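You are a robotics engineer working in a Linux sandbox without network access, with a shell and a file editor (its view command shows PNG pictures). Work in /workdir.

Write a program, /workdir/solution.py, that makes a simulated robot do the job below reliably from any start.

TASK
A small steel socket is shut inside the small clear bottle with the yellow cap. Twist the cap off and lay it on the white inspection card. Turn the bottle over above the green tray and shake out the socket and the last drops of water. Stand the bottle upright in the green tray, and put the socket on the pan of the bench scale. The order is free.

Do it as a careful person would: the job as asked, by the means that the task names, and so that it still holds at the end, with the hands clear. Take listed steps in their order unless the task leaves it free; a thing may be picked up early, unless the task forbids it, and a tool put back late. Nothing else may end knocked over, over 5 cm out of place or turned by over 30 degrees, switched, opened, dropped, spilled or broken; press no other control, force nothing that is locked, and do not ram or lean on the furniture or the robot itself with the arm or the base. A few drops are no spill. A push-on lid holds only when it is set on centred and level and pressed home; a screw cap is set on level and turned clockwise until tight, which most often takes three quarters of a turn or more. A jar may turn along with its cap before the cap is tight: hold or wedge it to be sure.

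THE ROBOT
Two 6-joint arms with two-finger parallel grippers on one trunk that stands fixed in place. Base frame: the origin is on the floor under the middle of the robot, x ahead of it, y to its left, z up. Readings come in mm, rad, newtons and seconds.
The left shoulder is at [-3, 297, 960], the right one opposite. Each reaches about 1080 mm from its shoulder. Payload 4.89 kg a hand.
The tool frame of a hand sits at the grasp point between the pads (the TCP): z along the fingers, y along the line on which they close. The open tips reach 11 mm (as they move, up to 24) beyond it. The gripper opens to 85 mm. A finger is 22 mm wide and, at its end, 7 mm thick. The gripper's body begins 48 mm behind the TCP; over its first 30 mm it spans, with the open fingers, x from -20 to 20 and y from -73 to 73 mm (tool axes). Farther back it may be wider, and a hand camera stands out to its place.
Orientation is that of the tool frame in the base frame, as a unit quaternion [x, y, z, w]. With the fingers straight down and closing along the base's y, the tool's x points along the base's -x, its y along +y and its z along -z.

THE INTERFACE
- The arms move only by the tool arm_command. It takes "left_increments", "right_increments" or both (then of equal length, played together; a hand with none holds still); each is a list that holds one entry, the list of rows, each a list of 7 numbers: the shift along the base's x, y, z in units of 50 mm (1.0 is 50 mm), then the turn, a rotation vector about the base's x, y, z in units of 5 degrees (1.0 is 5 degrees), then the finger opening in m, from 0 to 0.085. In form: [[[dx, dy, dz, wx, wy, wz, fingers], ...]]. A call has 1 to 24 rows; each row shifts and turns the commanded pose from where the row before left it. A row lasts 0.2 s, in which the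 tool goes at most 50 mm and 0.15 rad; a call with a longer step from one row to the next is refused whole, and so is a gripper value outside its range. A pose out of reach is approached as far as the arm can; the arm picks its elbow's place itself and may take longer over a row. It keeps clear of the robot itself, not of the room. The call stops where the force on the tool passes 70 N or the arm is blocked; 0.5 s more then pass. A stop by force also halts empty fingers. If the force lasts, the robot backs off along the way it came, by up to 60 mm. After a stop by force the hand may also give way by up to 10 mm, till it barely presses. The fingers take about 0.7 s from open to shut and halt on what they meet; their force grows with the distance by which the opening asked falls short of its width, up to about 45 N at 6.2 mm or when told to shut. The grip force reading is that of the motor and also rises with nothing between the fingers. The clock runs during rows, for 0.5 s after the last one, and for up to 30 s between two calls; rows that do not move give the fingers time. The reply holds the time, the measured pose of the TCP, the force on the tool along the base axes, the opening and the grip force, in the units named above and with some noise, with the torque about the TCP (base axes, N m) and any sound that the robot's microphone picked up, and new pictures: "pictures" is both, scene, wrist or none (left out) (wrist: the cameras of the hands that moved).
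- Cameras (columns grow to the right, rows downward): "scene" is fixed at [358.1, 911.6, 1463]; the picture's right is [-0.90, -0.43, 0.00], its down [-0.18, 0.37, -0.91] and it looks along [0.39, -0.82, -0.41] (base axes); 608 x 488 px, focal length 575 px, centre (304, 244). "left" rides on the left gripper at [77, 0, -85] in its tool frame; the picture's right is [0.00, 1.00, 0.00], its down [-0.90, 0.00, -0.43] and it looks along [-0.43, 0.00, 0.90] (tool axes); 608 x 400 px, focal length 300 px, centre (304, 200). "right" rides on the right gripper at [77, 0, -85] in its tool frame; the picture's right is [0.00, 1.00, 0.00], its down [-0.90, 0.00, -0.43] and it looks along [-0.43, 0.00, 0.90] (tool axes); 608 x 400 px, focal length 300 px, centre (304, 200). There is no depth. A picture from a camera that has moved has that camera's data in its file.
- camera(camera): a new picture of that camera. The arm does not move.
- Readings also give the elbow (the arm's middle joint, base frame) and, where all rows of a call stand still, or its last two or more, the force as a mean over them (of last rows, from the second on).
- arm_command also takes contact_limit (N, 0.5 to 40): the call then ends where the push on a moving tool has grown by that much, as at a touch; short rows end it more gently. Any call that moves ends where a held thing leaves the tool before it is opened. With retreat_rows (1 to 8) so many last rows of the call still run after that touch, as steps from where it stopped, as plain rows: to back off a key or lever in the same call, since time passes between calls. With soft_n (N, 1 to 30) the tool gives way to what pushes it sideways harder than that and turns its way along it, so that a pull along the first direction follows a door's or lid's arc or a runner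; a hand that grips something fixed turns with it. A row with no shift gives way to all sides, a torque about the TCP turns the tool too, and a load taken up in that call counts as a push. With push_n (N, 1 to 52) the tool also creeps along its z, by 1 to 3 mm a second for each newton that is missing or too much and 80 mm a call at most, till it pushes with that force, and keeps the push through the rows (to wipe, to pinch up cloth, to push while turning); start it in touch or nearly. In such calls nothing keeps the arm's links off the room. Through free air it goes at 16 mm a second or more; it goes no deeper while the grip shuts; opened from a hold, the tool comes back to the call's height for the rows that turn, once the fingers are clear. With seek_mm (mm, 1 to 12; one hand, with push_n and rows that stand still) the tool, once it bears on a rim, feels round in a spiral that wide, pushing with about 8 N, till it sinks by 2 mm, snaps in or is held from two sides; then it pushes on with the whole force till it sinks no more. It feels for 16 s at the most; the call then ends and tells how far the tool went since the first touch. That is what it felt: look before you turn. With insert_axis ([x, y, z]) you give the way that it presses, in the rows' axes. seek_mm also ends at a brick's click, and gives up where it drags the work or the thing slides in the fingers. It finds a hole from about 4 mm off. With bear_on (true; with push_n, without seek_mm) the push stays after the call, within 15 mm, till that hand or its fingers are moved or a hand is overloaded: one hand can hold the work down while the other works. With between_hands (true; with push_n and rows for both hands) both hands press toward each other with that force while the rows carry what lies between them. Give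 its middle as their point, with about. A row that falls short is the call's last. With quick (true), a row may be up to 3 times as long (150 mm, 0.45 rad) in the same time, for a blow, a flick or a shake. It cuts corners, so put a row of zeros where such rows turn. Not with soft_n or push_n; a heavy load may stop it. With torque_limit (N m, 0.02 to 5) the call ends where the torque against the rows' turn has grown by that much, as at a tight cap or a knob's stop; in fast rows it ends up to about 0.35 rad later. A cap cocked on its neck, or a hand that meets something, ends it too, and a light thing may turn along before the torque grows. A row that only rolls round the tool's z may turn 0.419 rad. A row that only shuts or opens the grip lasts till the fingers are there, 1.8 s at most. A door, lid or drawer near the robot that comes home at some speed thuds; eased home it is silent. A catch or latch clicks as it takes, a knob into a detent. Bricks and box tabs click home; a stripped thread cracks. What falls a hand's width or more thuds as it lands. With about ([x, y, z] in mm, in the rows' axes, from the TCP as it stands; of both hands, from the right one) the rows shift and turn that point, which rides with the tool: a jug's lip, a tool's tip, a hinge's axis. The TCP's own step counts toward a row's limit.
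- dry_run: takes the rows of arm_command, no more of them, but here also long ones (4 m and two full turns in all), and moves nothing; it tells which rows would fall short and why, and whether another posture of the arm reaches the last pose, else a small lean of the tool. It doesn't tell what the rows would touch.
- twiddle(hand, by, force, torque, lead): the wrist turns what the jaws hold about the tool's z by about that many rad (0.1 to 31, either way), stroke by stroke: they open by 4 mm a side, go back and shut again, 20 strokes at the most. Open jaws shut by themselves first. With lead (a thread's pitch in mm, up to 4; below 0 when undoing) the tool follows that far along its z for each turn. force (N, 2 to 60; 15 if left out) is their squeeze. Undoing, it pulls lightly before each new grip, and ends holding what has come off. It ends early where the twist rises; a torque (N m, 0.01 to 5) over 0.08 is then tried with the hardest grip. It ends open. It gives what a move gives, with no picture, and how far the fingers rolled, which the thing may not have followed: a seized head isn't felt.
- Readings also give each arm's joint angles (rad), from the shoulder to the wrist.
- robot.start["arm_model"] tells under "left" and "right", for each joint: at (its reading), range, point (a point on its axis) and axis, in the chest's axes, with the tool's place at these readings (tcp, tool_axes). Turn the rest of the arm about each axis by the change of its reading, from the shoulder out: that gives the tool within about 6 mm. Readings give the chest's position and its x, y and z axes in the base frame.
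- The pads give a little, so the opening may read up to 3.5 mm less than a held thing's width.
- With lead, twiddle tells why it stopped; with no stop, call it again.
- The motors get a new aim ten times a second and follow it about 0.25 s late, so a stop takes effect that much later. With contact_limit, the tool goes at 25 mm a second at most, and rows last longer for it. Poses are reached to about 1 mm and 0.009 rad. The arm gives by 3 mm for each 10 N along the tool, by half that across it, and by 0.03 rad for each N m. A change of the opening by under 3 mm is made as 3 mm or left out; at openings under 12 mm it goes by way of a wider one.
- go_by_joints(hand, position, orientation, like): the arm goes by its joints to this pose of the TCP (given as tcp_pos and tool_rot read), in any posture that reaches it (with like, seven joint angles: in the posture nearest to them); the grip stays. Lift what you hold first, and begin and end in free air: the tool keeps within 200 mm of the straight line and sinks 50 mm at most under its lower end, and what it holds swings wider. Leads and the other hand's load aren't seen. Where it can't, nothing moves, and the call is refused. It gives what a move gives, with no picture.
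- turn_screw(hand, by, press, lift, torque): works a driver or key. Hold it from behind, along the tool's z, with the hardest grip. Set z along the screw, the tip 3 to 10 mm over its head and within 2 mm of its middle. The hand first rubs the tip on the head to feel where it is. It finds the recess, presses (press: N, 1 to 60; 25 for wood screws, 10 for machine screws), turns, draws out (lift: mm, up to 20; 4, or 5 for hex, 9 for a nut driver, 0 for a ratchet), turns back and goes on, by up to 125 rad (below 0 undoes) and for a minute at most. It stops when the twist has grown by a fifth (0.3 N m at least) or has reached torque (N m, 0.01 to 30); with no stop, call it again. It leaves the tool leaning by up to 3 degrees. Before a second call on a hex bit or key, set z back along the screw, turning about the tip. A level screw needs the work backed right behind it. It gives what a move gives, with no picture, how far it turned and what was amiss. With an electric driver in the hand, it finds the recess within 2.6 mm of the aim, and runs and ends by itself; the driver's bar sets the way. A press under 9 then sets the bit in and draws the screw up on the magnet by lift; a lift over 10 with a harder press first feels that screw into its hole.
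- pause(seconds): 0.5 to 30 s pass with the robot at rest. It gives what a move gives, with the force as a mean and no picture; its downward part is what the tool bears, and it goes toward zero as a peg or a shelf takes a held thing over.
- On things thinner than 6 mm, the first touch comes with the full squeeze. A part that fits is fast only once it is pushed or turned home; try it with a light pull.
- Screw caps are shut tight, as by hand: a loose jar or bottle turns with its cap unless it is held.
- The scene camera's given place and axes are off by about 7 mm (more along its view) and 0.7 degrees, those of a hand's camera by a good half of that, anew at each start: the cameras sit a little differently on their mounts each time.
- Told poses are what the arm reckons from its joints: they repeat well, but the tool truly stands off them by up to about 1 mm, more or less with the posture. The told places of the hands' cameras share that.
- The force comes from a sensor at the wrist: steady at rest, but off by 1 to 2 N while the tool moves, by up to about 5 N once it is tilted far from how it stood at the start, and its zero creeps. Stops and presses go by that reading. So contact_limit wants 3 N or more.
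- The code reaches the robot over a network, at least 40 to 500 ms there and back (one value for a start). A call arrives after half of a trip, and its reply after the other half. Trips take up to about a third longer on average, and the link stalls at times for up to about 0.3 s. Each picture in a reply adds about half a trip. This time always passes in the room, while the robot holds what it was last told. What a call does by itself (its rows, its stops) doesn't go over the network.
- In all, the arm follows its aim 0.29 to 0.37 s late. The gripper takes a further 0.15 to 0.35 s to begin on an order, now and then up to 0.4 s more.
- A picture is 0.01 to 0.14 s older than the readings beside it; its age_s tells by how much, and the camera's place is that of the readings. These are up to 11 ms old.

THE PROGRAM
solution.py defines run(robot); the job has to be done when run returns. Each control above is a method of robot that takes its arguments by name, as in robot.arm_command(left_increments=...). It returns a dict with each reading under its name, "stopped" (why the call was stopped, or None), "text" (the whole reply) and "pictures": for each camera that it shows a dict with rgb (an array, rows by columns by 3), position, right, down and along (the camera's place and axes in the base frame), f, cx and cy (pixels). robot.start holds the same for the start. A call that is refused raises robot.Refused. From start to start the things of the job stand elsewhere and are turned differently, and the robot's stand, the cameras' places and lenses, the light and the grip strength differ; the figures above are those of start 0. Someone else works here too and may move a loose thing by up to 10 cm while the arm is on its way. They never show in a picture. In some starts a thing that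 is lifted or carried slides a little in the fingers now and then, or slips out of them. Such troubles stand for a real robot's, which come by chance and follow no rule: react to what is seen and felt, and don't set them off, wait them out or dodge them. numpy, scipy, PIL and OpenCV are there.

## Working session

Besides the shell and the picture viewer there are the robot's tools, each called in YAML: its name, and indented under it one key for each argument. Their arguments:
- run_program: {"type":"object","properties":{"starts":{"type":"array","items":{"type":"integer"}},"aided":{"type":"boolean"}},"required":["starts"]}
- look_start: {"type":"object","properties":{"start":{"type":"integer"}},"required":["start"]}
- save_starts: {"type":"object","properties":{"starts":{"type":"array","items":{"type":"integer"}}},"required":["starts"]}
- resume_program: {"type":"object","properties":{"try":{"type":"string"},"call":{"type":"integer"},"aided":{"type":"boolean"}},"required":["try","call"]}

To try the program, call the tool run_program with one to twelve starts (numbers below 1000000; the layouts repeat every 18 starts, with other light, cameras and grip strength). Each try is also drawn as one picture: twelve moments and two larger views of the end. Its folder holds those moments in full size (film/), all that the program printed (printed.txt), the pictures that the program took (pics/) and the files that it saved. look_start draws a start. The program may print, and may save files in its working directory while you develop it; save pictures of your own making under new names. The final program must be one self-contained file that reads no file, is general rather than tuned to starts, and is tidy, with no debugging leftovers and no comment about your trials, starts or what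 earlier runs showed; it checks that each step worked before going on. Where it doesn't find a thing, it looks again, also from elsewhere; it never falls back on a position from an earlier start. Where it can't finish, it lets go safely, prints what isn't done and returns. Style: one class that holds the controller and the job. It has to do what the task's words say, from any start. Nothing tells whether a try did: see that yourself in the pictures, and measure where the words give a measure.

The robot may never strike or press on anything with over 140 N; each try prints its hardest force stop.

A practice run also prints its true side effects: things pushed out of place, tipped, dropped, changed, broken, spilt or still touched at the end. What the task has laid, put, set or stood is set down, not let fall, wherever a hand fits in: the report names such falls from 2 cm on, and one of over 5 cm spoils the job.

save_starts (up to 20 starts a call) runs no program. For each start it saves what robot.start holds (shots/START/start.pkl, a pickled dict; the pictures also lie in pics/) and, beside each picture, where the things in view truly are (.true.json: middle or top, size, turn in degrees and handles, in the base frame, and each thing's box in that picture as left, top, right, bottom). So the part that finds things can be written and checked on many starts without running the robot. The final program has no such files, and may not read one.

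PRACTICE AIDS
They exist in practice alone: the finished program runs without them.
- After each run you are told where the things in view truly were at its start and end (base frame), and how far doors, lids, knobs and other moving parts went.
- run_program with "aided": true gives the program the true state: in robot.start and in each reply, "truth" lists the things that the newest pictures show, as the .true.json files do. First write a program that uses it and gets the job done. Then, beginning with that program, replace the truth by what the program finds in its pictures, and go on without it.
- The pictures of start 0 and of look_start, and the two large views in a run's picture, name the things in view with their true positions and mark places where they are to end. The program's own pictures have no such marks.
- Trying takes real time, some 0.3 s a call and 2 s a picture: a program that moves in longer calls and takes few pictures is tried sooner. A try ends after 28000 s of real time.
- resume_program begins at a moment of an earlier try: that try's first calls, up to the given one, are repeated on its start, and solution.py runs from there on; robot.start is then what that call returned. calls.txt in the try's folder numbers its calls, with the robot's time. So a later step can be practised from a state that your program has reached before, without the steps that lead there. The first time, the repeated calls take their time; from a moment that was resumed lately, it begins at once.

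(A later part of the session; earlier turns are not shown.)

run_program:
  starts: [7,8,13,14,18,10,21,23,24,25,26,27]
  aided: true

```text
start 7: the program crashed; ended at 461 s after 321 calls; force stops 0; side effects: bottle is still touched; picture: runs/021_start7/film.png
truly, at the start (base frame, mm): water bottle middle [720.0, -370.0, 986.0], turned 0.0 degrees; card top [634.0, -145.0, 882.0], turned 58.0 degrees; green finished parts tray middle [774.0, 305.0, 896.0], turned -173.0 degrees; green finished parts tray inside top [774.0, 305.0, 884.0], turned -173.0 degrees; 10 mm socket middle [720.0, -370.0, 898.0], turned 0.0 degrees; bench scale pan top [738.0, 40.0, 898.0], turned -90.0 degrees; lid middle [720.0, -370.0, 1090.0], turned 0.0 degrees; bench scale tare button middle [634.0, -15.0, 899.0], slid to -0.0 (shut 0.0, open 2.0); bench scale middle [720.0, 40.0, 889.0], turned -90.0 degrees; inspection card middle [634.0, -145.0, 881.0], turned -28.0 degrees
truly, at the end (base frame, mm): water bottle middle [858.0, 388.0, 992.0], turned 52.0 degrees; card top [634.0, -145.0, 882.0], turned 58.0 degrees; green finished parts tray middle [774.0, 305.0, 896.0], turned -173.0 degrees; green finished parts tray inside top [774.0, 305.0, 884.0], turned -173.0 degrees; 10 mm socket middle [659.0, 394.0, 898.0], turned -36.0 degrees; bench scale pan top [738.0, 40.0, 898.0], turned -90.0 degrees; turned blank middle [870.0, 560.0, 926.0], turned 0.0 degrees; torch middle [1080.0, 500.0, 902.0], turned 80.0 degrees; blue blank tray middle [770.0, 620.0, 896.0], turned 0.0 degrees; turned blank middle [670.0, 560.0, 926.0], turned 0.0 degrees; turned blank middle [870.0, 675.0, 926.0], turned 0.0 degrees; socket switch middle [1186.0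, 315.0, 1147.0], turned to -7.0 degrees (shut -7.0, open 7.0); second socket switch middle [1186.0, 285.0, 1147.0], turned to 7.0 degrees (shut -7.0, open 7.0); data sheet middle [1120.0, 140.0, 985.0], its own corners [[1084.0, 213.0, 888.0], [1085.0, 67.0, 888.0], [1156.0, 67.0, 1081.0], [1156.0, 213.0, 1081.0]], 38% lying open; bench scale tare button middle [634.0, -15.0, 899.0], slid to -0.0 (shut 0.0, open 2.0); data sheet stand middle [1120.0, 140.0, 971.0], turned -90.0 degrees
truly, parts that move: bench scale tare button slides from 0 (shut) to 2 (open) mm: -0 at the start, -0 to -0 on the way, -0 at the end; socket switch turns from -7 (shut) to 7 (open) degrees: -7 at the start, -7 to -7 on the way, -7 at the end; second socket switch turns from -7 (shut) to 7 (open) degrees: 7 at the start, 7 to 7 on the way, 7 at the end
Traceback (most recent call last):
  File "solution.py", line 1089, in run
    job.work()
    ~~~~~~~~^^
  File "solution.py", line 439, in work
    if not self.attempt(name, step):
           ~~~~~~~~~~~~^^^^^^^^^^^^
  File "solution.py", line 449, in attempt
    step()
    ~~~~^^
  File "solution.py", line 955, in stand_bottle
    self.note("stood", self.place(LEFT) - spot, touched)  # DEV
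    ~~~~~~~~~^^^^^^^^^^^^^^^^^^^^^^^^^^^^^^^^^^^^^^^^^^^
  File "solution.py", line 1083, in note
    self.TXT.append('   note ' + ' '.join(str(np.round(x, 2)) if not isinstance(x, str) else x for x in a))
                                 ~~~~~~~~^^^^^^^^^^^^^^^^^^^^^^^^^^^^^^^^^^^^^^^^^^^^^^^^^^^^^^^^^^^^^^^^^
  File "solution.py", line 1083, in <genexpr>
    self.TXT.append('   note ' + ' '.join(str(np.round(x, 2)) if not isinstance(x, str) else x for x in a))
                                              ~~~~~~~~^^^^^^
numpy._core._exceptions._UFuncOutputCastingError: Cannot cast ufunc 'multiply' output from dtype('float64') to dtype('bool') with casting rule 'same_kind'

start 8: the program crashed; ended at 247 s after 161 calls; force stops 0; side effects: bottle is still touched; picture: runs/021_start8/film.png
truly, at the start (base frame, mm): water bottle middle [720.0, -370.0, 986.0], turned 0.0 degrees; card top [707.0, -207.0, 882.0], turned 176.0 degrees; green finished parts tray middle [734.0, 327.0, 896.0], turned 175.0 degrees; green finished parts tray inside top [734.0, 327.0, 884.0], turned 175.0 degrees; 10 mm socket middle [720.0, -370.0, 898.0], turned 0.0 degrees; bench scale pan top [738.0, 40.0, 898.0], turned -90.0 degrees; lid middle [720.0, -370.0, 1090.0], turned 0.0 degrees; bench scale tare button middle [634.0, -15.0, 899.0], slid to -0.0 (shut 0.0, open 2.0)
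truly, at the end (base frame, mm): water bottle middle [832.0, 257.0, 991.0], turned 40.0 degrees; card top [707.0, -207.0, 882.0], turned 176.0 degrees; green finished parts tray middle [734.0, 327.0, 896.0], turned 175.0 degrees; green finished parts tray inside top [734.0, 327.0, 884.0], turned 175.0 degrees; 10 mm socket middle [604.0, 413.0, 892.0], turned -119.0 degrees; bench scale pan top [738.0, 40.0, 898.0], turned -90.0 degrees; bench scale middle [720.0, 40.0, 889.0], turned -90.0 degrees; data sheet middle [1120.0, 140.0, 985.0], its own corners [[1084.0, 213.0, 888.0], [1085.0, 67.0, 888.0], [1156.0, 67.0, 1081.0], [1156.0, 213.0, 1081.0]], 38% lying open; data sheet stand middle [1120.0, 140.0, 971.0], turned -90.0 degrees; turned blank middle [870.0, 560.0, 926.0], turned 0.0 degrees; inspection card middle [1000.0, -20.0, 881.0], turned -97.0 degrees; bench scale tare button middle [634.0, -15.0, 899.0], slid to -0.0 (shut 0.0, open 2.0); ink pad middle [888.0, -55.0, 888.0], turned 0.0 degrees; turned blank middle [670.0, 560.0, 926.0], turned 0.0 degrees; torch middle [1080.0, 500.0, 902.0], turned 80.0 degrees; socket switch middle [1186.0, 315.0, 1147.0], turned to -7.0 degrees (shut -7.0, open 7.0)
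truly, parts that move: bench scale tare button slides from 0 (shut) to 2 (open) mm: -0 at the start, -0 to -0 on the way, -0 at the end; second socket switch turns from -7 (shut) to 7 (open) degrees: 7 at the start, 7 to 7 on the way, 7 at the end; socket switch turns from -7 (shut) to 7 (open) degrees: -7 at the start, -7 to -7 on the way, -7 at the end
Traceback (most recent call last):
  File "solution.py", line 1089, in run
    job.work()
    ~~~~~~~~^^
  File "solution.py", line 439, in work
    if not self.attempt(name, step):
           ~~~~~~~~~~~~^^^^^^^^^^^^
  File "solution.py", line 449, in attempt
    step()
    ~~~~^^
  File "solution.py", line 955, in stand_bottle
    self.note("stood", self.place(LEFT) - spot, touched)  # DEV
    ~~~~~~~~~^^^^^^^^^^^^^^^^^^^^^^^^^^^^^^^^^^^^^^^^^^^
  File "solution.py", line 1083, in note
    self.TXT.append('   note ' + ' '.join(str(np.round(x, 2)) if not isinstance(x, str) else x for x in a))
                                 ~~~~~~~~^^^^^^^^^^^^^^^^^^^^^^^^^^^^^^^^^^^^^^^^^^^^^^^^^^^^^^^^^^^^^^^^^
  File "solution.py", line 1083, in <genexpr>
    self.TXT.append('   note ' + ' '.join(str(np.round(x, 2)) if not isinstance(x, str) else x for x in a))
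                                              ~~~~~~~~^^^^^^
numpy._core._exceptions._UFuncOutputCastingError: Cannot cast ufunc 'multiply' output from dtype('float64') to dtype('bool') with casting rule 'same_kind'

start 13: the program crashed; ended at 241 s after 152 calls; force stops 0; side effects: bottle is still touched; picture: runs/021_start13/film.png
truly, at the start (base frame, mm): water bottle middle [720.0, -370.0, 986.0], turned 0.0 degrees; card top [722.0, -177.0, 882.0], turned 18.0 degrees; green finished parts tray middle [819.0, 320.0, 896.0], turned -2.0 degrees; green finished parts tray inside top [819.0, 320.0, 884.0], turned -2.0 degrees; 10 mm socket middle [720.0, -370.0, 898.0], turned 0.0 degrees; bench scale pan top [738.0, 40.0, 898.0], turned -90.0 degrees; bench scale tare button middle [634.0, -15.0, 899.0], slid to -0.0 (shut 0.0, open 2.0); bench scale middle [720.0, 40.0, 889.0], turned -90.0 degrees
truly, at the end (base frame, mm): water bottle middle [933.0, 378.0, 991.0], turned 43.0 degrees; card top [722.0, -177.0, 882.0], turned 18.0 degrees; green finished parts tray middle [819.0, 320.0, 896.0], turned -2.0 degrees; green finished parts tray inside top [819.0, 320.0, 884.0], turned -2.0 degrees; 10 mm socket middle [707.0, 247.0, 892.0], turned -45.0 degrees; bench scale pan top [738.0, 40.0, 898.0], turned -90.0 degrees; turned blank middle [870.0, 560.0, 926.0], turned 0.0 degrees; torch middle [1080.0, 500.0, 902.0], turned 80.0 degrees; blue blank tray middle [770.0, 620.0, 896.0], turned 0.0 degrees; data sheet middle [1120.0, 140.0, 985.0], its own corners [[1084.0, 213.0, 888.0], [1085.0, 67.0, 888.0], [1156.0, 67.0, 1081.0], [1156.0, 213.0, 1081.0]], 38% lying open; data sheet stand middle [1120.0, 140.0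, 971.0], turned -90.0 degrees; turned blank middle [870.0, 675.0, 926.0], turned 0.0 degrees; turned blank middle [670.0, 560.0, 926.0], turned 0.0 degrees; bench scale tare button middle [634.0, -15.0, 899.0], slid to -0.0 (shut 0.0, open 2.0); bench scale middle [720.0, 40.0, 889.0], turned -90.0 degrees; lid middle [721.0, -176.0, 889.0], turned 180.0 degrees
truly, parts that move: bench scale tare button slides from 0 (shut) to 2 (open) mm: -0 at the start, -0 to -0 on the way, -0 at the end; second socket switch turns from -7 (shut) to 7 (open) degrees: 7 at the start, 7 to 7 on the way, 7 at the end; socket switch turns from -7 (shut) to 7 (open) degrees: -7 at the start, -7 to -7 on the way, -7 at the end
Traceback (most recent call last):
  File "solution.py", line 1089, in run
    job.work()
    ~~~~~~~~^^
  File "solution.py", line 439, in work
    if not self.attempt(name, step):
           ~~~~~~~~~~~~^^^^^^^^^^^^
  File "solution.py", line 449, in attempt
    step()
    ~~~~^^
  File "solution.py", line 955, in stand_bottle
    self.note("stood", self.place(LEFT) - spot, touched)  # DEV
    ~~~~~~~~~^^^^^^^^^^^^^^^^^^^^^^^^^^^^^^^^^^^^^^^^^^^
  File "solution.py", line 1083, in note
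    self.TXT.append('   note ' + ' '.join(str(np.round(x, 2)) if not isinstance(x, str) else x for x in a))
                                 ~~~~~~~~^^^^^^^^^^^^^^^^^^^^^^^^^^^^^^^^^^^^^^^^^^^^^^^^^^^^^^^^^^^^^^^^^
  File "solution.py", line 1083, in <genexpr>
    self.TXT.append('   note ' + ' '.join(str(np.round(x, 2)) if not isinstance(x, str) else x for x in a))
                                              ~~~~~~~~^^^^^^
numpy._core._exceptions._UFuncOutputCastingError: Cannot cast ufunc 'multiply' output from dtype('float64') to dtype('bool') with casting rule 'same_kind'

start 14: the program crashed; ended at 241 s after 154 calls; force stops 0; side effects: bottle is still touched; picture: runs/021_start14/film.png
truly, at the start (base frame, mm): water bottle middle [720.0, -320.0, 986.0], turned 0.0 degrees; card top [691.0, -99.0, 882.0], turned 71.0 degrees; green finished parts tray middle [807.0, 348.0, 896.0], turned -178.0 degrees; green finished parts tray inside top [807.0, 348.0, 884.0], turned -178.0 degrees; 10 mm socket middle [720.0, -320.0, 898.0], turned 0.0 degrees; bench scale pan top [738.0, 90.0, 898.0], turned -90.0 degrees; bench scale tare button middle [634.0, 35.0, 899.0], slid to -0.0 (shut 0.0, open 2.0); bench scale middle [720.0, 90.0, 889.0], turned -90.0 degrees
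truly, at the end (base frame, mm): water bottle middle [916.0, 427.0, 991.0], turned 48.0 degrees; green finished parts tray middle [807.0, 348.0, 896.0], turned -178.0 degrees; green finished parts tray inside top [807.0, 348.0, 884.0], turned -178.0 degrees; 10 mm socket middle [762.0, 331.0, 898.0], turned 64.0 degrees; bench scale pan top [738.0, 90.0, 898.0], turned -90.0 degrees; turned blank middle [870.0, 610.0, 926.0], turned 0.0 degrees; torch middle [1080.0, 550.0, 902.0], turned 80.0 degrees; blue blank tray middle [770.0, 670.0, 896.0], turned 0.0 degrees; data sheet middle [1120.0, 190.0, 985.0], its own corners [[1084.0, 263.0, 888.0], [1085.0, 117.0, 888.0], [1156.0, 117.0, 1081.0], [1156.0, 263.0, 1081.0]], 38% lying open; data sheet stand middle [1120.0, 190.0, 971.0], turned -90.0 degrees; turned blank middle [870.0, 725.0, 926.0], turned 0.0 degrees; second socket switch middle [1186.0, 335.0, 1147.0], turned to 7.0 degrees (shut -7.0, open 7.0); bench scale tare button middle [634.0, 35.0, 899.0], slid to -0.0 (shut 0.0, open 2.0); inspection card middle [691.0, -99.0, 881.0], turned -15.0 degrees; bench scale middle [720.0, 90.0, 889.0], turned -90.0 degrees; inspection card middle [1000.0, 30.0, 881.0], turned -97.0 degrees
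truly, parts that move: bench scale tare button slides from 0 (shut) to 2 (open) mm: -0 at the start, -0 to -0 on the way, -0 at the end; second socket switch turns from -7 (shut) to 7 (open) degrees: 7 at the start, 7 to 7 on the way, 7 at the end; socket switch turns from -7 (shut) to 7 (open) degrees: -7 at the start, -7 to -7 on the way, -7 at the end
Traceback (most recent call last):
  File "solution.py", line 1089, in run
    job.work()
    ~~~~~~~~^^
  File "solution.py", line 439, in work
    if not self.attempt(name, step):
           ~~~~~~~~~~~~^^^^^^^^^^^^
  File "solution.py", line 449, in attempt
    step()
    ~~~~^^
  File "solution.py", line 955, in stand_bottle
    self.note("stood", self.place(LEFT) - spot, touched)  # DEV
    ~~~~~~~~~^^^^^^^^^^^^^^^^^^^^^^^^^^^^^^^^^^^^^^^^^^^
  File "solution.py", line 1083, in note
    self.TXT.append('   note ' + ' '.join(str(np.round(x, 2)) if not isinstance(x, str) else x for x in a))
                                 ~~~~~~~~^^^^^^^^^^^^^^^^^^^^^^^^^^^^^^^^^^^^^^^^^^^^^^^^^^^^^^^^^^^^^^^^^
  File "solution.py", line 1083, in <genexpr>
    self.TXT.append('   note ' + ' '.join(str(np.round(x, 2)) if not isinstance(x, str) else x for x in a))
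                                              ~~~~~~~~^^^^^^
numpy._core._exceptions._UFuncOutputCastingError: Cannot cast ufunc 'multiply' output from dtype('float64') to dtype('bool') with casting rule 'same_kind'

start 18: the program crashed; ended at 286 s after 160 calls; force stops 0; side effects: bottle is still touched; picture: runs/021_start18/film.png
truly, at the start (base frame, mm): water bottle middle [720.0, -370.0, 986.0], turned 0.0 degrees; card top [748.0, -140.0, 882.0], turned -83.0 degrees; green finished parts tray middle [770.0, 320.0, 896.0], turned 0.0 degrees; green finished parts tray inside top [770.0, 320.0, 884.0], turned 0.0 degrees; 10 mm socket middle [720.0, -370.0, 898.0], turned 0.0 degrees; bench scale pan top [738.0, 40.0, 898.0], turned -90.0 degrees
truly, at the end (base frame, mm): water bottle middle [882.0, 260.0, 991.0], turned 49.0 degrees; card top [748.0, -140.0, 882.0], turned -83.0 degrees; green finished parts tray middle [770.0, 320.0, 896.0], turned 0.0 degrees; green finished parts tray inside top [770.0, 320.0, 884.0], turned 0.0 degrees; 10 mm socket middle [749.0, 349.0, 892.0], turned 68.0 degrees; bench scale pan top [738.0, 40.0, 898.0], turned -90.0 degrees; data sheet middle [1120.0, 140.0, 985.0], its own corners [[1084.0, 213.0, 888.0], [1085.0, 67.0, 888.0], [1156.0, 67.0, 1081.0], [1156.0, 213.0, 1081.0]], 38% lying open; data sheet stand middle [1120.0, 140.0, 971.0], turned -90.0 degrees; bench scale middle [720.0, 40.0, 889.0], turned -90.0 degrees; turned blank middle [870.0, 560.0, 926.0], turned 0.0 degrees; inspection card middle [1000.0, -20.0, 881.0], turned -97.0 degrees; torch middle [1080.0, 500.0, 902.0], turned 80.0 degrees; second socket switch middle [1186.0, 285.0, 1147.0], turned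 to 7.0 degrees (shut -7.0, open 7.0); ink pad middle [888.0, -55.0, 888.0], turned 0.0 degrees; bench scale tare button middle [634.0, -15.0, 899.0], slid to -0.0 (shut 0.0, open 2.0); turned blank middle [670.0, 560.0, 926.0], turned 0.0 degrees
truly, parts that move: bench scale tare button slides from 0 (shut) to 2 (open) mm: -0 at the start, -0 to -0 on the way, -0 at the end; socket switch turns from -7 (shut) to 7 (open) degrees: -7 at the start, -7 to -7 on the way, -7 at the end; second socket switch turns from -7 (shut) to 7 (open) degrees: 7 at the start, 7 to 7 on the way, 7 at the end
Traceback (most recent call last):
  File "solution.py", line 1089, in run
    job.work()
    ~~~~~~~~^^
  File "solution.py", line 439, in work
    if not self.attempt(name, step):
           ~~~~~~~~~~~~^^^^^^^^^^^^
  File "solution.py", line 449, in attempt
    step()
    ~~~~^^
  File "solution.py", line 955, in stand_bottle
    self.note("stood", self.place(LEFT) - spot, touched)  # DEV
    ~~~~~~~~~^^^^^^^^^^^^^^^^^^^^^^^^^^^^^^^^^^^^^^^^^^^
  File "solution.py", line 1083, in note
    self.TXT.append('   note ' + ' '.join(str(np.round(x, 2)) if not isinstance(x, str) else x for x in a))
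                                 ~~~~~~~~^^^^^^^^^^^^^^^^^^^^^^^^^^^^^^^^^^^^^^^^^^^^^^^^^^^^^^^^^^^^^^^^^
  File "solution.py", line 1083, in <genexpr>
    self.TXT.append('   note ' + ' '.join(str(np.round(x, 2)) if not isinstance(x, str) else x for x in a))
                                              ~~~~~~~~^^^^^^
numpy._core._exceptions._UFuncOutputCastingError: Cannot cast ufunc 'multiply' output from dtype('float64') to dtype('bool') with casting rule 'same_kind'

start 10: the program crashed; ended at 269 s after 163 calls; force stops 0; side effects: bottle is still touched; picture: runs/021_start10/film.png
truly, at the start (base frame, mm): water bottle middle [720.0, -370.0, 986.0], turned 0.0 degrees; card top [665.0, -224.0, 882.0], turned -31.0 degrees; green finished parts tray middle [718.0, 269.0, 896.0], turned 0.0 degrees; green finished parts tray inside top [718.0, 269.0, 884.0], turned 0.0 degrees; 10 mm socket middle [720.0, -370.0, 898.0], turned 0.0 degrees; bench scale pan top [738.0, 40.0, 898.0], turned -90.0 degrees
truly, at the end (base frame, mm): water bottle middle [827.0, 204.0, 992.0], turned 44.0 degrees; card top [665.0, -224.0, 882.0], turned -31.0 degrees; green finished parts tray middle [718.0, 270.0, 896.0], turned 0.0 degrees; green finished parts tray inside top [718.0, 270.0, 884.0], turned 0.0 degrees; 10 mm socket middle [685.0, 349.0, 892.0], turned -165.0 degrees; bench scale pan top [738.0, 40.0, 898.0], turned -90.0 degrees; bench scale middle [720.0, 40.0, 889.0], turned -90.0 degrees; data sheet middle [1120.0, 140.0, 985.0], its own corners [[1084.0, 213.0, 888.0], [1085.0, 67.0, 888.0], [1156.0, 67.0, 1081.0], [1156.0, 213.0, 1081.0]], 38% lying open; data sheet stand middle [1120.0, 140.0, 971.0], turned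 -90.0 degrees; ink pad middle [888.0, -55.0, 888.0], turned 0.0 degrees; inspection card middle [1000.0, -20.0, 881.0], turned -97.0 degrees; bench scale tare button middle [634.0, -15.0, 899.0], slid to -0.0 (shut 0.0, open 2.0); lid middle [664.0, -223.0, 889.0], turned -180.0 degrees; turned blank middle [870.0, 560.0, 926.0], turned 0.0 degrees; second socket switch middle [1186.0, 285.0, 1147.0], turned to 7.0 degrees (shut -7.0, open 7.0); inspection card middle [665.0, -224.0, 881.0], turned -117.0 degrees
truly, parts that move: bench scale tare button slides from 0 (shut) to 2 (open) mm: -0 at the start, -0 to -0 on the way, -0 at the end; socket switch turns from -7 (shut) to 7 (open) degrees: -7 at the start, -7 to -7 on the way, -7 at the end; second socket switch turns from -7 (shut) to 7 (open) degrees: 7 at the start, 7 to 7 on the way, 7 at the end
Traceback (most recent call last):
  File "solution.py", line 1089, in run
    job.work()
    ~~~~~~~~^^
  File "solution.py", line 439, in work
    if not self.attempt(name, step):
           ~~~~~~~~~~~~^^^^^^^^^^^^
  File "solution.py", line 449, in attempt
    step()
    ~~~~^^
  File "solution.py", line 955, in stand_bottle
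    self.note("stood", self.place(LEFT) - spot, touched)  # DEV
    ~~~~~~~~~^^^^^^^^^^^^^^^^^^^^^^^^^^^^^^^^^^^^^^^^^^^
  File "solution.py", line 1083, in note
    self.TXT.append('   note ' + ' '.join(str(np.round(x, 2)) if not isinstance(x, str) else x for x in a))
                                 ~~~~~~~~^^^^^^^^^^^^^^^^^^^^^^^^^^^^^^^^^^^^^^^^^^^^^^^^^^^^^^^^^^^^^^^^^
  File "solution.py", line 1083, in <genexpr>
    self.TXT.append('   note ' + ' '.join(str(np.round(x, 2)) if not isinstance(x, str) else x for x in a))
                                              ~~~~~~~~^^^^^^
numpy._core._exceptions._UFuncOutputCastingError: Cannot cast ufunc 'multiply' output from dtype('float64') to dtype('bool') with casting rule 'same_kind'

start 21: the program crashed; ended at 311 s after 162 calls; force stops 0; side effects: bottle is still touched; picture: runs/021_start21/film.png
truly, at the start (base frame, mm): water bottle middle [720.0, -370.0, 986.0], turned 0.0 degrees; card top [649.0, -217.0, 882.0], turned -97.0 degrees; green finished parts tray middle [737.0, 288.0, 896.0], turned 178.0 degrees; green finished parts tray inside top [737.0, 288.0, 884.0], turned 178.0 degrees; 10 mm socket middle [720.0, -370.0, 898.0], turned 0.0 degrees; bench scale pan top [738.0, 40.0, 898.0], turned -90.0 degrees; lid middle [720.0, -370.0, 1090.0], turned 0.0 degrees; inspection card middle [649.0, -217.0, 881.0], turned 178.0 degrees; bench scale tare button middle [634.0, -15.0, 899.0], slid to -0.0 (shut 0.0, open 2.0)
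truly, at the end (base frame, mm): water bottle middle [849.0, 217.0, 991.0], turned 46.0 degrees; card top [649.0, -217.0, 882.0], turned -97.0 degrees; green finished parts tray middle [737.0, 288.0, 896.0], turned 178.0 degrees; 10 mm socket middle [702.0, 312.0, 892.0], turned 167.0 degrees; bench scale pan top [738.0, 40.0, 898.0], turned -90.0 degrees; bench scale middle [720.0, 40.0, 889.0], turned -90.0 degrees; data sheet stand middle [1120.0, 140.0, 971.0], turned -90.0 degrees; data sheet middle [1120.0, 140.0, 985.0], its own corners [[1084.0, 213.0, 888.0], [1085.0, 67.0, 888.0], [1156.0, 67.0, 1081.0], [1156.0, 213.0, 1081.0]], 38% lying open; inspection card middle [1000.0, -20.0, 881.0], turned -97.0 degrees; ink pad middle [888.0, -55.0, 888.0], turned 0.0 degrees; bench scale tare button middle [634.0, -15.0, 899.0], slid to -0.0 (shut 0.0, open 2.0); turned blank middle [870.0, 560.0, 926.0], turned 0.0 degrees; lid middle [649.0, -217.0, 889.0], turned -180.0 degrees; rubber stamp middle [860.0, -180.0, 919.0], turned -80.0 degrees; torch middle [1080.0, 500.0, 902.0], turned 80.0 degrees; inspection card middle [649.0, -217.0, 881.0], turned 177.0 degrees
truly, parts that move: bench scale tare button slides from 0 (shut) to 2 (open) mm: -0 at the start, -0 to -0 on the way, -0 at the end; socket switch turns from -7 (shut) to 7 (open) degrees: -7 at the start, -7 to -7 on the way, -7 at the end; second socket switch turns from -7 (shut) to 7 (open) degrees: 7 at the start, 7 to 7 on the way, 7 at the end
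Traceback (most recent call last):
  File "solution.py", line 1089, in run
    job.work()
    ~~~~~~~~^^
  File "solution.py", line 439, in work
    if not self.attempt(name, step):
           ~~~~~~~~~~~~^^^^^^^^^^^^
  File "solution.py", line 449, in attempt
    step()
    ~~~~^^
  File "solution.py", line 955, in stand_bottle
    self.note("stood", self.place(LEFT) - spot, touched)  # DEV
    ~~~~~~~~~^^^^^^^^^^^^^^^^^^^^^^^^^^^^^^^^^^^^^^^^^^^
  File "solution.py", line 1083, in note
    self.TXT.append('   note ' + ' '.join(str(np.round(x, 2)) if not isinstance(x, str) else x for x in a))
                                 ~~~~~~~~^^^^^^^^^^^^^^^^^^^^^^^^^^^^^^^^^^^^^^^^^^^^^^^^^^^^^^^^^^^^^^^^^
  File "solution.py", line 1083, in <genexpr>
    self.TXT.append('   note ' + ' '.join(str(np.round(x, 2)) if not isinstance(x, str) else x for x in a))
                                              ~~~~~~~~^^^^^^
numpy._core._exceptions._UFuncOutputCastingError: Cannot cast ufunc 'multiply' output from dtype('float64') to dtype('bool') with casting rule 'same_kind'

start 23: the program crashed; ended at 300 s after 162 calls; force stops 0; side effects: bottle is still touched; picture: runs/021_start23/film.png
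truly, at the start (base frame, mm): water bottle middle [720.0, -370.0, 986.0], turned 0.0 degrees; card top [605.0, -386.0, 882.0], turned 9.0 degrees; green finished parts tray middle [753.0, 287.0, 896.0], turned 178.0 degrees; green finished parts tray inside top [753.0, 287.0, 884.0], turned 178.0 degrees; 10 mm socket middle [720.0, -370.0, 898.0], turned 0.0 degrees; bench scale pan top [738.0, 40.0, 898.0], turned -90.0 degrees; lid middle [720.0, -370.0, 1090.0], turned 0.0 degrees; inspection card middle [605.0, -386.0, 881.0], turned -77.0 degrees
truly, at the end (base frame, mm): water bottle middle [862.0, 221.0, 991.0], turned 47.0 degrees; card top [605.0, -386.0, 882.0], turned 9.0 degrees; green finished parts tray middle [753.0, 287.0, 896.0], turned 178.0 degrees; green finished parts tray inside top [753.0, 287.0, 884.0], turned 178.0 degrees; 10 mm socket middle [677.0, 356.0, 892.0], turned 0.0 degrees; bench scale pan top [738.0, 40.0, 898.0], turned -90.0 degrees; bench scale middle [720.0, 40.0, 889.0], turned -90.0 degrees; data sheet stand middle [1120.0, 140.0, 971.0], turned -90.0 degrees; data sheet middle [1120.0, 140.0, 985.0], its own corners [[1084.0, 213.0, 888.0], [1085.0, 67.0, 888.0], [1156.0, 67.0, 1081.0], [1156.0, 213.0, 1081.0]], 38% lying open; inspection card middle [1000.0, -20.0, 881.0], turned -97.0 degrees; ink pad middle [888.0, -55.0, 888.0], turned 0.0 degrees; bench scale tare button middle [634.0, -15.0, 899.0], slid to -0.0 (shut 0.0, open 2.0); turned blank middle [870.0, 560.0, 926.0], turned 0.0 degrees; torch middle [1080.0, 500.0, 902.0], turned 80.0 degrees; turned blank middle [670.0, 560.0, 926.0], turned 0.0 degrees; rubber stamp middle [860.0, -180.0, 919.0], turned -80.0 degrees
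truly, parts that move: bench scale tare button slides from 0 (shut) to 2 (open) mm: -0 at the start, -0 to -0 on the way, -0 at the end; socket switch turns from -7 (shut) to 7 (open) degrees: -7 at the start, -7 to -7 on the way, -7 at the end; second socket switch turns from -7 (shut) to 7 (open) degrees: 7 at the start, 7 to 7 on the way, 7 at the end
Traceback (most recent call last):
  File "solution.py", line 1089, in run
    job.work()
    ~~~~~~~~^^
  File "solution.py", line 439, in work
    if not self.attempt(name, step):
           ~~~~~~~~~~~~^^^^^^^^^^^^
  File "solution.py", line 449, in attempt
    step()
    ~~~~^^
  File "solution.py", line 955, in stand_bottle
    self.note("stood", self.place(LEFT) - spot, touched)  # DEV
    ~~~~~~~~~^^^^^^^^^^^^^^^^^^^^^^^^^^^^^^^^^^^^^^^^^^^
  File "solution.py", line 1083, in note
    self.TXT.append('   note ' + ' '.join(str(np.round(x, 2)) if not isinstance(x, str) else x for x in a))
                                 ~~~~~~~~^^^^^^^^^^^^^^^^^^^^^^^^^^^^^^^^^^^^^^^^^^^^^^^^^^^^^^^^^^^^^^^^^
  File "solution.py", line 1083, in <genexpr>
    self.TXT.append('   note ' + ' '.join(str(np.round(x, 2)) if not isinstance(x, str) else x for x in a))
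                                              ~~~~~~~~^^^^^^
numpy._core._exceptions._UFuncOutputCastingError: Cannot cast ufunc 'multiply' output from dtype('float64') to dtype('bool') with casting rule 'same_kind'

start 24: the program crashed; ended at 281 s after 160 calls; force stops 0; side effects: bottle is still touched; picture: runs/021_start24/film.png
truly, at the start (base frame, mm): water bottle middle [720.0, -370.0, 986.0], turned 0.0 degrees; card top [736.0, -159.0, 882.0], turned -78.0 degrees; green finished parts tray middle [770.0, 320.0, 896.0], turned 0.0 degrees; green finished parts tray inside top [770.0, 320.0, 884.0], turned 0.0 degrees; 10 mm socket middle [720.0, -370.0, 898.0], turned 0.0 degrees; bench scale pan top [738.0, 40.0, 898.0], turned -90.0 degrees; lid middle [720.0, -370.0, 1090.0], turned 0.0 degrees
truly, at the end (base frame, mm): water bottle middle [865.0, 257.0, 991.0], turned 44.0 degrees; card top [736.0, -159.0, 882.0], turned -78.0 degrees; green finished parts tray middle [770.0, 320.0, 896.0], turned 0.0 degrees; green finished parts tray inside top [770.0, 320.0, 884.0], turned 0.0 degrees; 10 mm socket middle [732.0, 327.0, 892.0], turned -23.0 degrees; bench scale pan top [738.0, 40.0, 898.0], turned -90.0 degrees; data sheet middle [1120.0, 140.0, 985.0], its own corners [[1084.0, 213.0, 888.0], [1085.0, 67.0, 888.0], [1156.0, 67.0, 1081.0], [1156.0, 213.0, 1081.0]], 38% lying open; data sheet stand middle [1120.0, 140.0, 971.0], turned -90.0 degrees; bench scale middle [720.0, 40.0, 889.0], turned -90.0 degrees; turned blank middle [870.0, 560.0, 926.0], turned 0.0 degrees; inspection card middle [1000.0, -20.0, 881.0], turned -97.0 degrees; torch middle [1080.0, 500.0, 902.0], turned 80.0 degrees; ink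 pad middle [888.0, -55.0, 888.0], turned 0.0 degrees; bench scale tare button middle [634.0, -15.0, 899.0], slid to -0.0 (shut 0.0, open 2.0); turned blank middle [670.0, 560.0, 926.0], turned 0.0 degrees; lid middle [734.0, -158.0, 889.0], turned 180.0 degrees
truly, parts that move: bench scale tare button slides from 0 (shut) to 2 (open) mm: -0 at the start, -0 to -0 on the way, -0 at the end; second socket switch turns from -7 (shut) to 7 (open) degrees: 7 at the start, 7 to 7 on the way, 7 at the end; socket switch turns from -7 (shut) to 7 (open) degrees: -7 at the start, -7 to -7 on the way, -7 at the end
Traceback (most recent call last):
  File "solution.py", line 1089, in run
    job.work()
    ~~~~~~~~^^
  File "solution.py", line 439, in work
    if not self.attempt(name, step):
           ~~~~~~~~~~~~^^^^^^^^^^^^
  File "solution.py", line 449, in attempt
    step()
    ~~~~^^
  File "solution.py", line 955, in stand_bottle
    self.note("stood", self.place(LEFT) - spot, touched)  # DEV
    ~~~~~~~~~^^^^^^^^^^^^^^^^^^^^^^^^^^^^^^^^^^^^^^^^^^^
  File "solution.py", line 1083, in note
    self.TXT.append('   note ' + ' '.join(str(np.round(x, 2)) if not isinstance(x, str) else x for x in a))
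                                 ~~~~~~~~^^^^^^^^^^^^^^^^^^^^^^^^^^^^^^^^^^^^^^^^^^^^^^^^^^^^^^^^^^^^^^^^^
  File "solution.py", line 1083, in <genexpr>
    self.TXT.append('   note ' + ' '.join(str(np.round(x, 2)) if not isinstance(x, str) else x for x in a))
                                              ~~~~~~~~^^^^^^
numpy._core._exceptions._UFuncOutputCastingError: Cannot cast ufunc 'multiply' output from dtype('float64') to dtype('bool') with casting rule 'same_kind'

start 25: the program crashed; ended at 252 s after 160 calls; force stops 0; side effects: bottle is still touched; picture: runs/021_start25/film.png
truly, at the start (base frame, mm): water bottle middle [720.0, -370.0, 986.0], turned 0.0 degrees; card top [634.0, -145.0, 882.0], turned 58.0 degrees; green finished parts tray middle [774.0, 305.0, 896.0], turned -173.0 degrees; green finished parts tray inside top [774.0, 305.0, 884.0], turned -173.0 degrees; 10 mm socket middle [720.0, -370.0, 898.0], turned 0.0 degrees; bench scale pan top [738.0, 40.0, 898.0], turned -90.0 degrees; lid middle [720.0, -370.0, 1090.0], turned 0.0 degrees; inspection card middle [634.0, -145.0, 881.0], turned -28.0 degrees; bench scale tare button middle [634.0, -15.0, 899.0], slid to -0.0 (shut 0.0, open 2.0); bench scale middle [720.0, 40.0, 889.0], turned -90.0 degrees
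truly, at the end (base frame, mm): water bottle middle [898.0, 251.0, 991.0], turned 56.0 degrees; card top [634.0, -145.0, 882.0], turned 58.0 degrees; green finished parts tray middle [774.0, 306.0, 896.0], turned -173.0 degrees; 10 mm socket middle [759.0, 353.0, 892.0], turned 83.0 degrees; bench scale pan top [738.0, 40.0, 898.0], turned -90.0 degrees; data sheet middle [1120.0, 140.0, 985.0], its own corners [[1084.0, 213.0, 888.0], [1085.0, 67.0, 888.0], [1156.0, 67.0, 1081.0], [1156.0, 213.0, 1081.0]], 38% lying open; data sheet stand middle [1120.0, 140.0, 971.0], turned -90.0 degrees; bench scale middle [720.0, 40.0, 889.0], turned -90.0 degrees; inspection card middle [1000.0, -20.0, 881.0], turned -97.0 degrees; turned blank middle [870.0, 560.0, 926.0], turned 0.0 degrees; torch middle [1080.0, 500.0, 902.0], turned 80.0 degrees; ink pad middle [888.0, -55.0, 888.0], turned 0.0 degrees; bench scale tare button middle [634.0, -15.0, 899.0], slid to -0.0 (shut 0.0, open 2.0); lid middle [633.0, -145.0, 889.0], turned 180.0 degrees; inspection card middle [634.0, -145.0, 881.0], turned -28.0 degrees; turned blank middle [670.0, 560.0, 926.0], turned 0.0 degrees
truly, parts that move: bench scale tare button slides from 0 (shut) to 2 (open) mm: -0 at the start, -0 to -0 on the way, -0 at the end; socket switch turns from -7 (shut) to 7 (open) degrees: -7 at the start, -7 to -7 on the way, -7 at the end; second socket switch turns from -7 (shut) to 7 (open) degrees: 7 at the start, 7 to 7 on the way, 7 at the end
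Traceback (most recent call last):
  File "solution.py", line 1089, in run
    job.work()
    ~~~~~~~~^^
  File "solution.py", line 439, in work
    if not self.attempt(name, step):
           ~~~~~~~~~~~~^^^^^^^^^^^^
  File "solution.py", line 449, in attempt
    step()
    ~~~~^^
  File "solution.py", line 955, in stand_bottle
    self.note("stood", self.place(LEFT) - spot, touched)  # DEV
    ~~~~~~~~~^^^^^^^^^^^^^^^^^^^^^^^^^^^^^^^^^^^^^^^^^^^
  File "solution.py", line 1083, in note
    self.TXT.append('   note ' + ' '.join(str(np.round(x, 2)) if not isinstance(x, str) else x for x in a))
                                 ~~~~~~~~^^^^^^^^^^^^^^^^^^^^^^^^^^^^^^^^^^^^^^^^^^^^^^^^^^^^^^^^^^^^^^^^^
  File "solution.py", line 1083, in <genexpr>
    self.TXT.append('   note ' + ' '.join(str(np.round(x, 2)) if not isinstance(x, str) else x for x in a))
                                              ~~~~~~~~^^^^^^
numpy._core._exceptions._UFuncOutputCastingError: Cannot cast ufunc 'multiply' output from dtype('float64') to dtype('bool') with casting rule 'same_kind'

start 26: the program crashed; ended at 244 s after 153 calls; force stops 0; side effects: bottle is still touched; picture: runs/021_start26/film.png
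truly, at the start (base frame, mm): water bottle middle [720.0, -370.0, 986.0], turned 0.0 degrees; card top [707.0, -207.0, 882.0], turned 176.0 degrees; green finished parts tray middle [734.0, 327.0, 896.0], turned 175.0 degrees; green finished parts tray inside top [734.0, 327.0, 884.0], turned 175.0 degrees; 10 mm socket middle [720.0, -370.0, 898.0], turned 0.0 degrees; bench scale pan top [738.0, 40.0, 898.0], turned -90.0 degrees; bench scale tare button middle [634.0, -15.0, 899.0], slid to -0.0 (shut 0.0, open 2.0)
truly, at the end (base frame, mm): water bottle middle [853.0, 385.0, 991.0], turned 44.0 degrees; green finished parts tray middle [734.0, 327.0, 896.0], turned 175.0 degrees; green finished parts tray inside top [734.0, 327.0, 884.0], turned 175.0 degrees; 10 mm socket middle [653.0, 303.0, 892.0], turned 144.0 degrees; bench scale pan top [738.0, 40.0, 898.0], turned -90.0 degrees; turned blank middle [870.0, 560.0, 926.0], turned 0.0 degrees; turned blank middle [670.0, 560.0, 926.0], turned 0.0 degrees; blue blank tray middle [770.0, 620.0, 896.0], turned 0.0 degrees; torch middle [1080.0, 500.0, 902.0], turned 80.0 degrees; turned blank middle [870.0, 675.0, 926.0], turned 0.0 degrees; turned blank middle [670.0, 675.0, 926.0], turned 0.0 degrees; bench scale tare button middle [634.0, -15.0, 899.0], slid to -0.0 (shut 0.0, open 2.0); data sheet stand middle [1120.0, 140.0, 971.0], turned -90.0 degrees; data sheet middle [1120.0, 140.0, 985.0], its own corners [[1084.0, 213.0, 888.0], [1085.0, 67.0, 888.0], [1156.0, 67.0, 1081.0], [1156.0, 213.0, 1081.0]], 38% lying open; bench scale middle [720.0, 40.0, 889.0], turned -90.0 degrees; inspection card middle [707.0, -207.0, 881.0], turned 90.0 degrees
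truly, parts that move: bench scale tare button slides from 0 (shut) to 2 (open) mm: -0 at the start, -0 to -0 on the way, -0 at the end; socket switch turns from -7 (shut) to 7 (open) degrees: -7 at the start, -7 to -7 on the way, -7 at the end; second socket switch turns from -7 (shut) to 7 (open) degrees: 7 at the start, 7 to 7 on the way, 7 at the end
Traceback (most recent call last):
  File "solution.py", line 1089, in run
    job.work()
    ~~~~~~~~^^
  File "solution.py", line 439, in work
    if not self.attempt(name, step):
           ~~~~~~~~~~~~^^^^^^^^^^^^
  File "solution.py", line 449, in attempt
    step()
    ~~~~^^
  File "solution.py", line 955, in stand_bottle
    self.note("stood", self.place(LEFT) - spot, touched)  # DEV
    ~~~~~~~~~^^^^^^^^^^^^^^^^^^^^^^^^^^^^^^^^^^^^^^^^^^^
  File "solution.py", line 1083, in note
    self.TXT.append('   note ' + ' '.join(str(np.round(x, 2)) if not isinstance(x, str) else x for x in a))
                                 ~~~~~~~~^^^^^^^^^^^^^^^^^^^^^^^^^^^^^^^^^^^^^^^^^^^^^^^^^^^^^^^^^^^^^^^^^
  File "solution.py", line 1083, in <genexpr>
    self.TXT.append('   note ' + ' '.join(str(np.round(x, 2)) if not isinstance(x, str) else x for x in a))
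                                              ~~~~~~~~^^^^^^
numpy._core._exceptions._UFuncOutputCastingError: Cannot cast ufunc 'multiply' output from dtype('float64') to dtype('bool') with casting rule 'same_kind'

start 27: the program crashed; ended at 253 s after 158 calls; force stops 0; side effects: bottle is still touched; picture: runs/021_start27/film.png
truly, at the start (base frame, mm): water bottle middle [720.0, -420.0, 986.0], turned 0.0 degrees; card top [650.0, -290.0, 882.0], turned -46.0 degrees; green finished parts tray middle [770.0, 270.0, 896.0], turned 0.0 degrees; green finished parts tray inside top [770.0, 270.0, 884.0], turned 0.0 degrees; 10 mm socket middle [720.0, -420.0, 898.0], turned 0.0 degrees; bench scale pan top [738.0, -10.0, 898.0], turned -90.0 degrees; lid middle [720.0, -420.0, 1090.0], turned 0.0 degrees; inspection card middle [650.0, -290.0, 881.0], turned -132.0 degrees
truly, at the end (base frame, mm): water bottle middle [885.0, 336.0, 991.0], turned 51.0 degrees; card top [650.0, -290.0, 882.0], turned -46.0 degrees; green finished parts tray middle [770.0, 270.0, 896.0], turned 0.0 degrees; green finished parts tray inside top [770.0, 270.0, 884.0], turned 0.0 degrees; 10 mm socket middle [729.0, 245.0, 892.0], turned 74.0 degrees; bench scale pan top [738.0, -10.0, 898.0], turned -90.0 degrees; turned blank middle [870.0, 510.0, 926.0], turned 0.0 degrees; torch middle [1080.0, 450.0, 902.0], turned 80.0 degrees; blue blank tray middle [770.0, 570.0, 896.0], turned 0.0 degrees; turned blank middle [670.0, 510.0, 926.0], turned 0.0 degrees; turned blank middle [870.0, 625.0, 926.0], turned 0.0 degrees; data sheet middle [1120.0, 90.0, 985.0], its own corners [[1084.0, 163.0, 888.0], [1085.0, 17.0, 888.0], [1156.0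, 17.0, 1081.0], [1156.0, 163.0, 1081.0]], 38% lying open; data sheet stand middle [1120.0, 90.0, 971.0], turned -90.0 degrees; bench scale tare button middle [634.0, -65.0, 899.0], slid to -0.0 (shut 0.0, open 2.0); second socket switch middle [1186.0, 235.0, 1147.0], turned to 7.0 degrees (shut -7.0, open 7.0); turned blank middle [670.0, 625.0, 926.0], turned 0.0 degrees
truly, parts that move: bench scale tare button slides from 0 (shut) to 2 (open) mm: -0 at the start, -0 to -0 on the way, -0 at the end; socket switch turns from -7 (shut) to 7 (open) degrees: -7 at the start, -7 to -7 on the way, -7 at the end; second socket switch turns from -7 (shut) to 7 (open) degrees: 7 at the start, 7 to 7 on the way, 7 at the end
Traceback (most recent call last):
  File "solution.py", line 1089, in run
    job.work()
    ~~~~~~~~^^
  File "solution.py", line 439, in work
    if not self.attempt(name, step):
           ~~~~~~~~~~~~^^^^^^^^^^^^
  File "solution.py", line 449, in attempt
    step()
    ~~~~^^
  File "solution.py", line 955, in stand_bottle
    self.note("stood", self.place(LEFT) - spot, touched)  # DEV
    ~~~~~~~~~^^^^^^^^^^^^^^^^^^^^^^^^^^^^^^^^^^^^^^^^^^^
  File "solution.py", line 1083, in note
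    self.TXT.append('   note ' + ' '.join(str(np.round(x, 2)) if not isinstance(x, str) else x for x in a))
                                 ~~~~~~~~^^^^^^^^^^^^^^^^^^^^^^^^^^^^^^^^^^^^^^^^^^^^^^^^^^^^^^^^^^^^^^^^^
  File "solution.py", line 1083, in <genexpr>
    self.TXT.append('   note ' + ' '.join(str(np.round(x, 2)) if not isinstance(x, str) else x for x in a))
                                              ~~~~~~~~^^^^^^
numpy._core._exceptions._UFuncOutputCastingError: Cannot cast ufunc 'multiply' output from dtype('float64') to dtype('bool') with casting rule 'same_kind'
```

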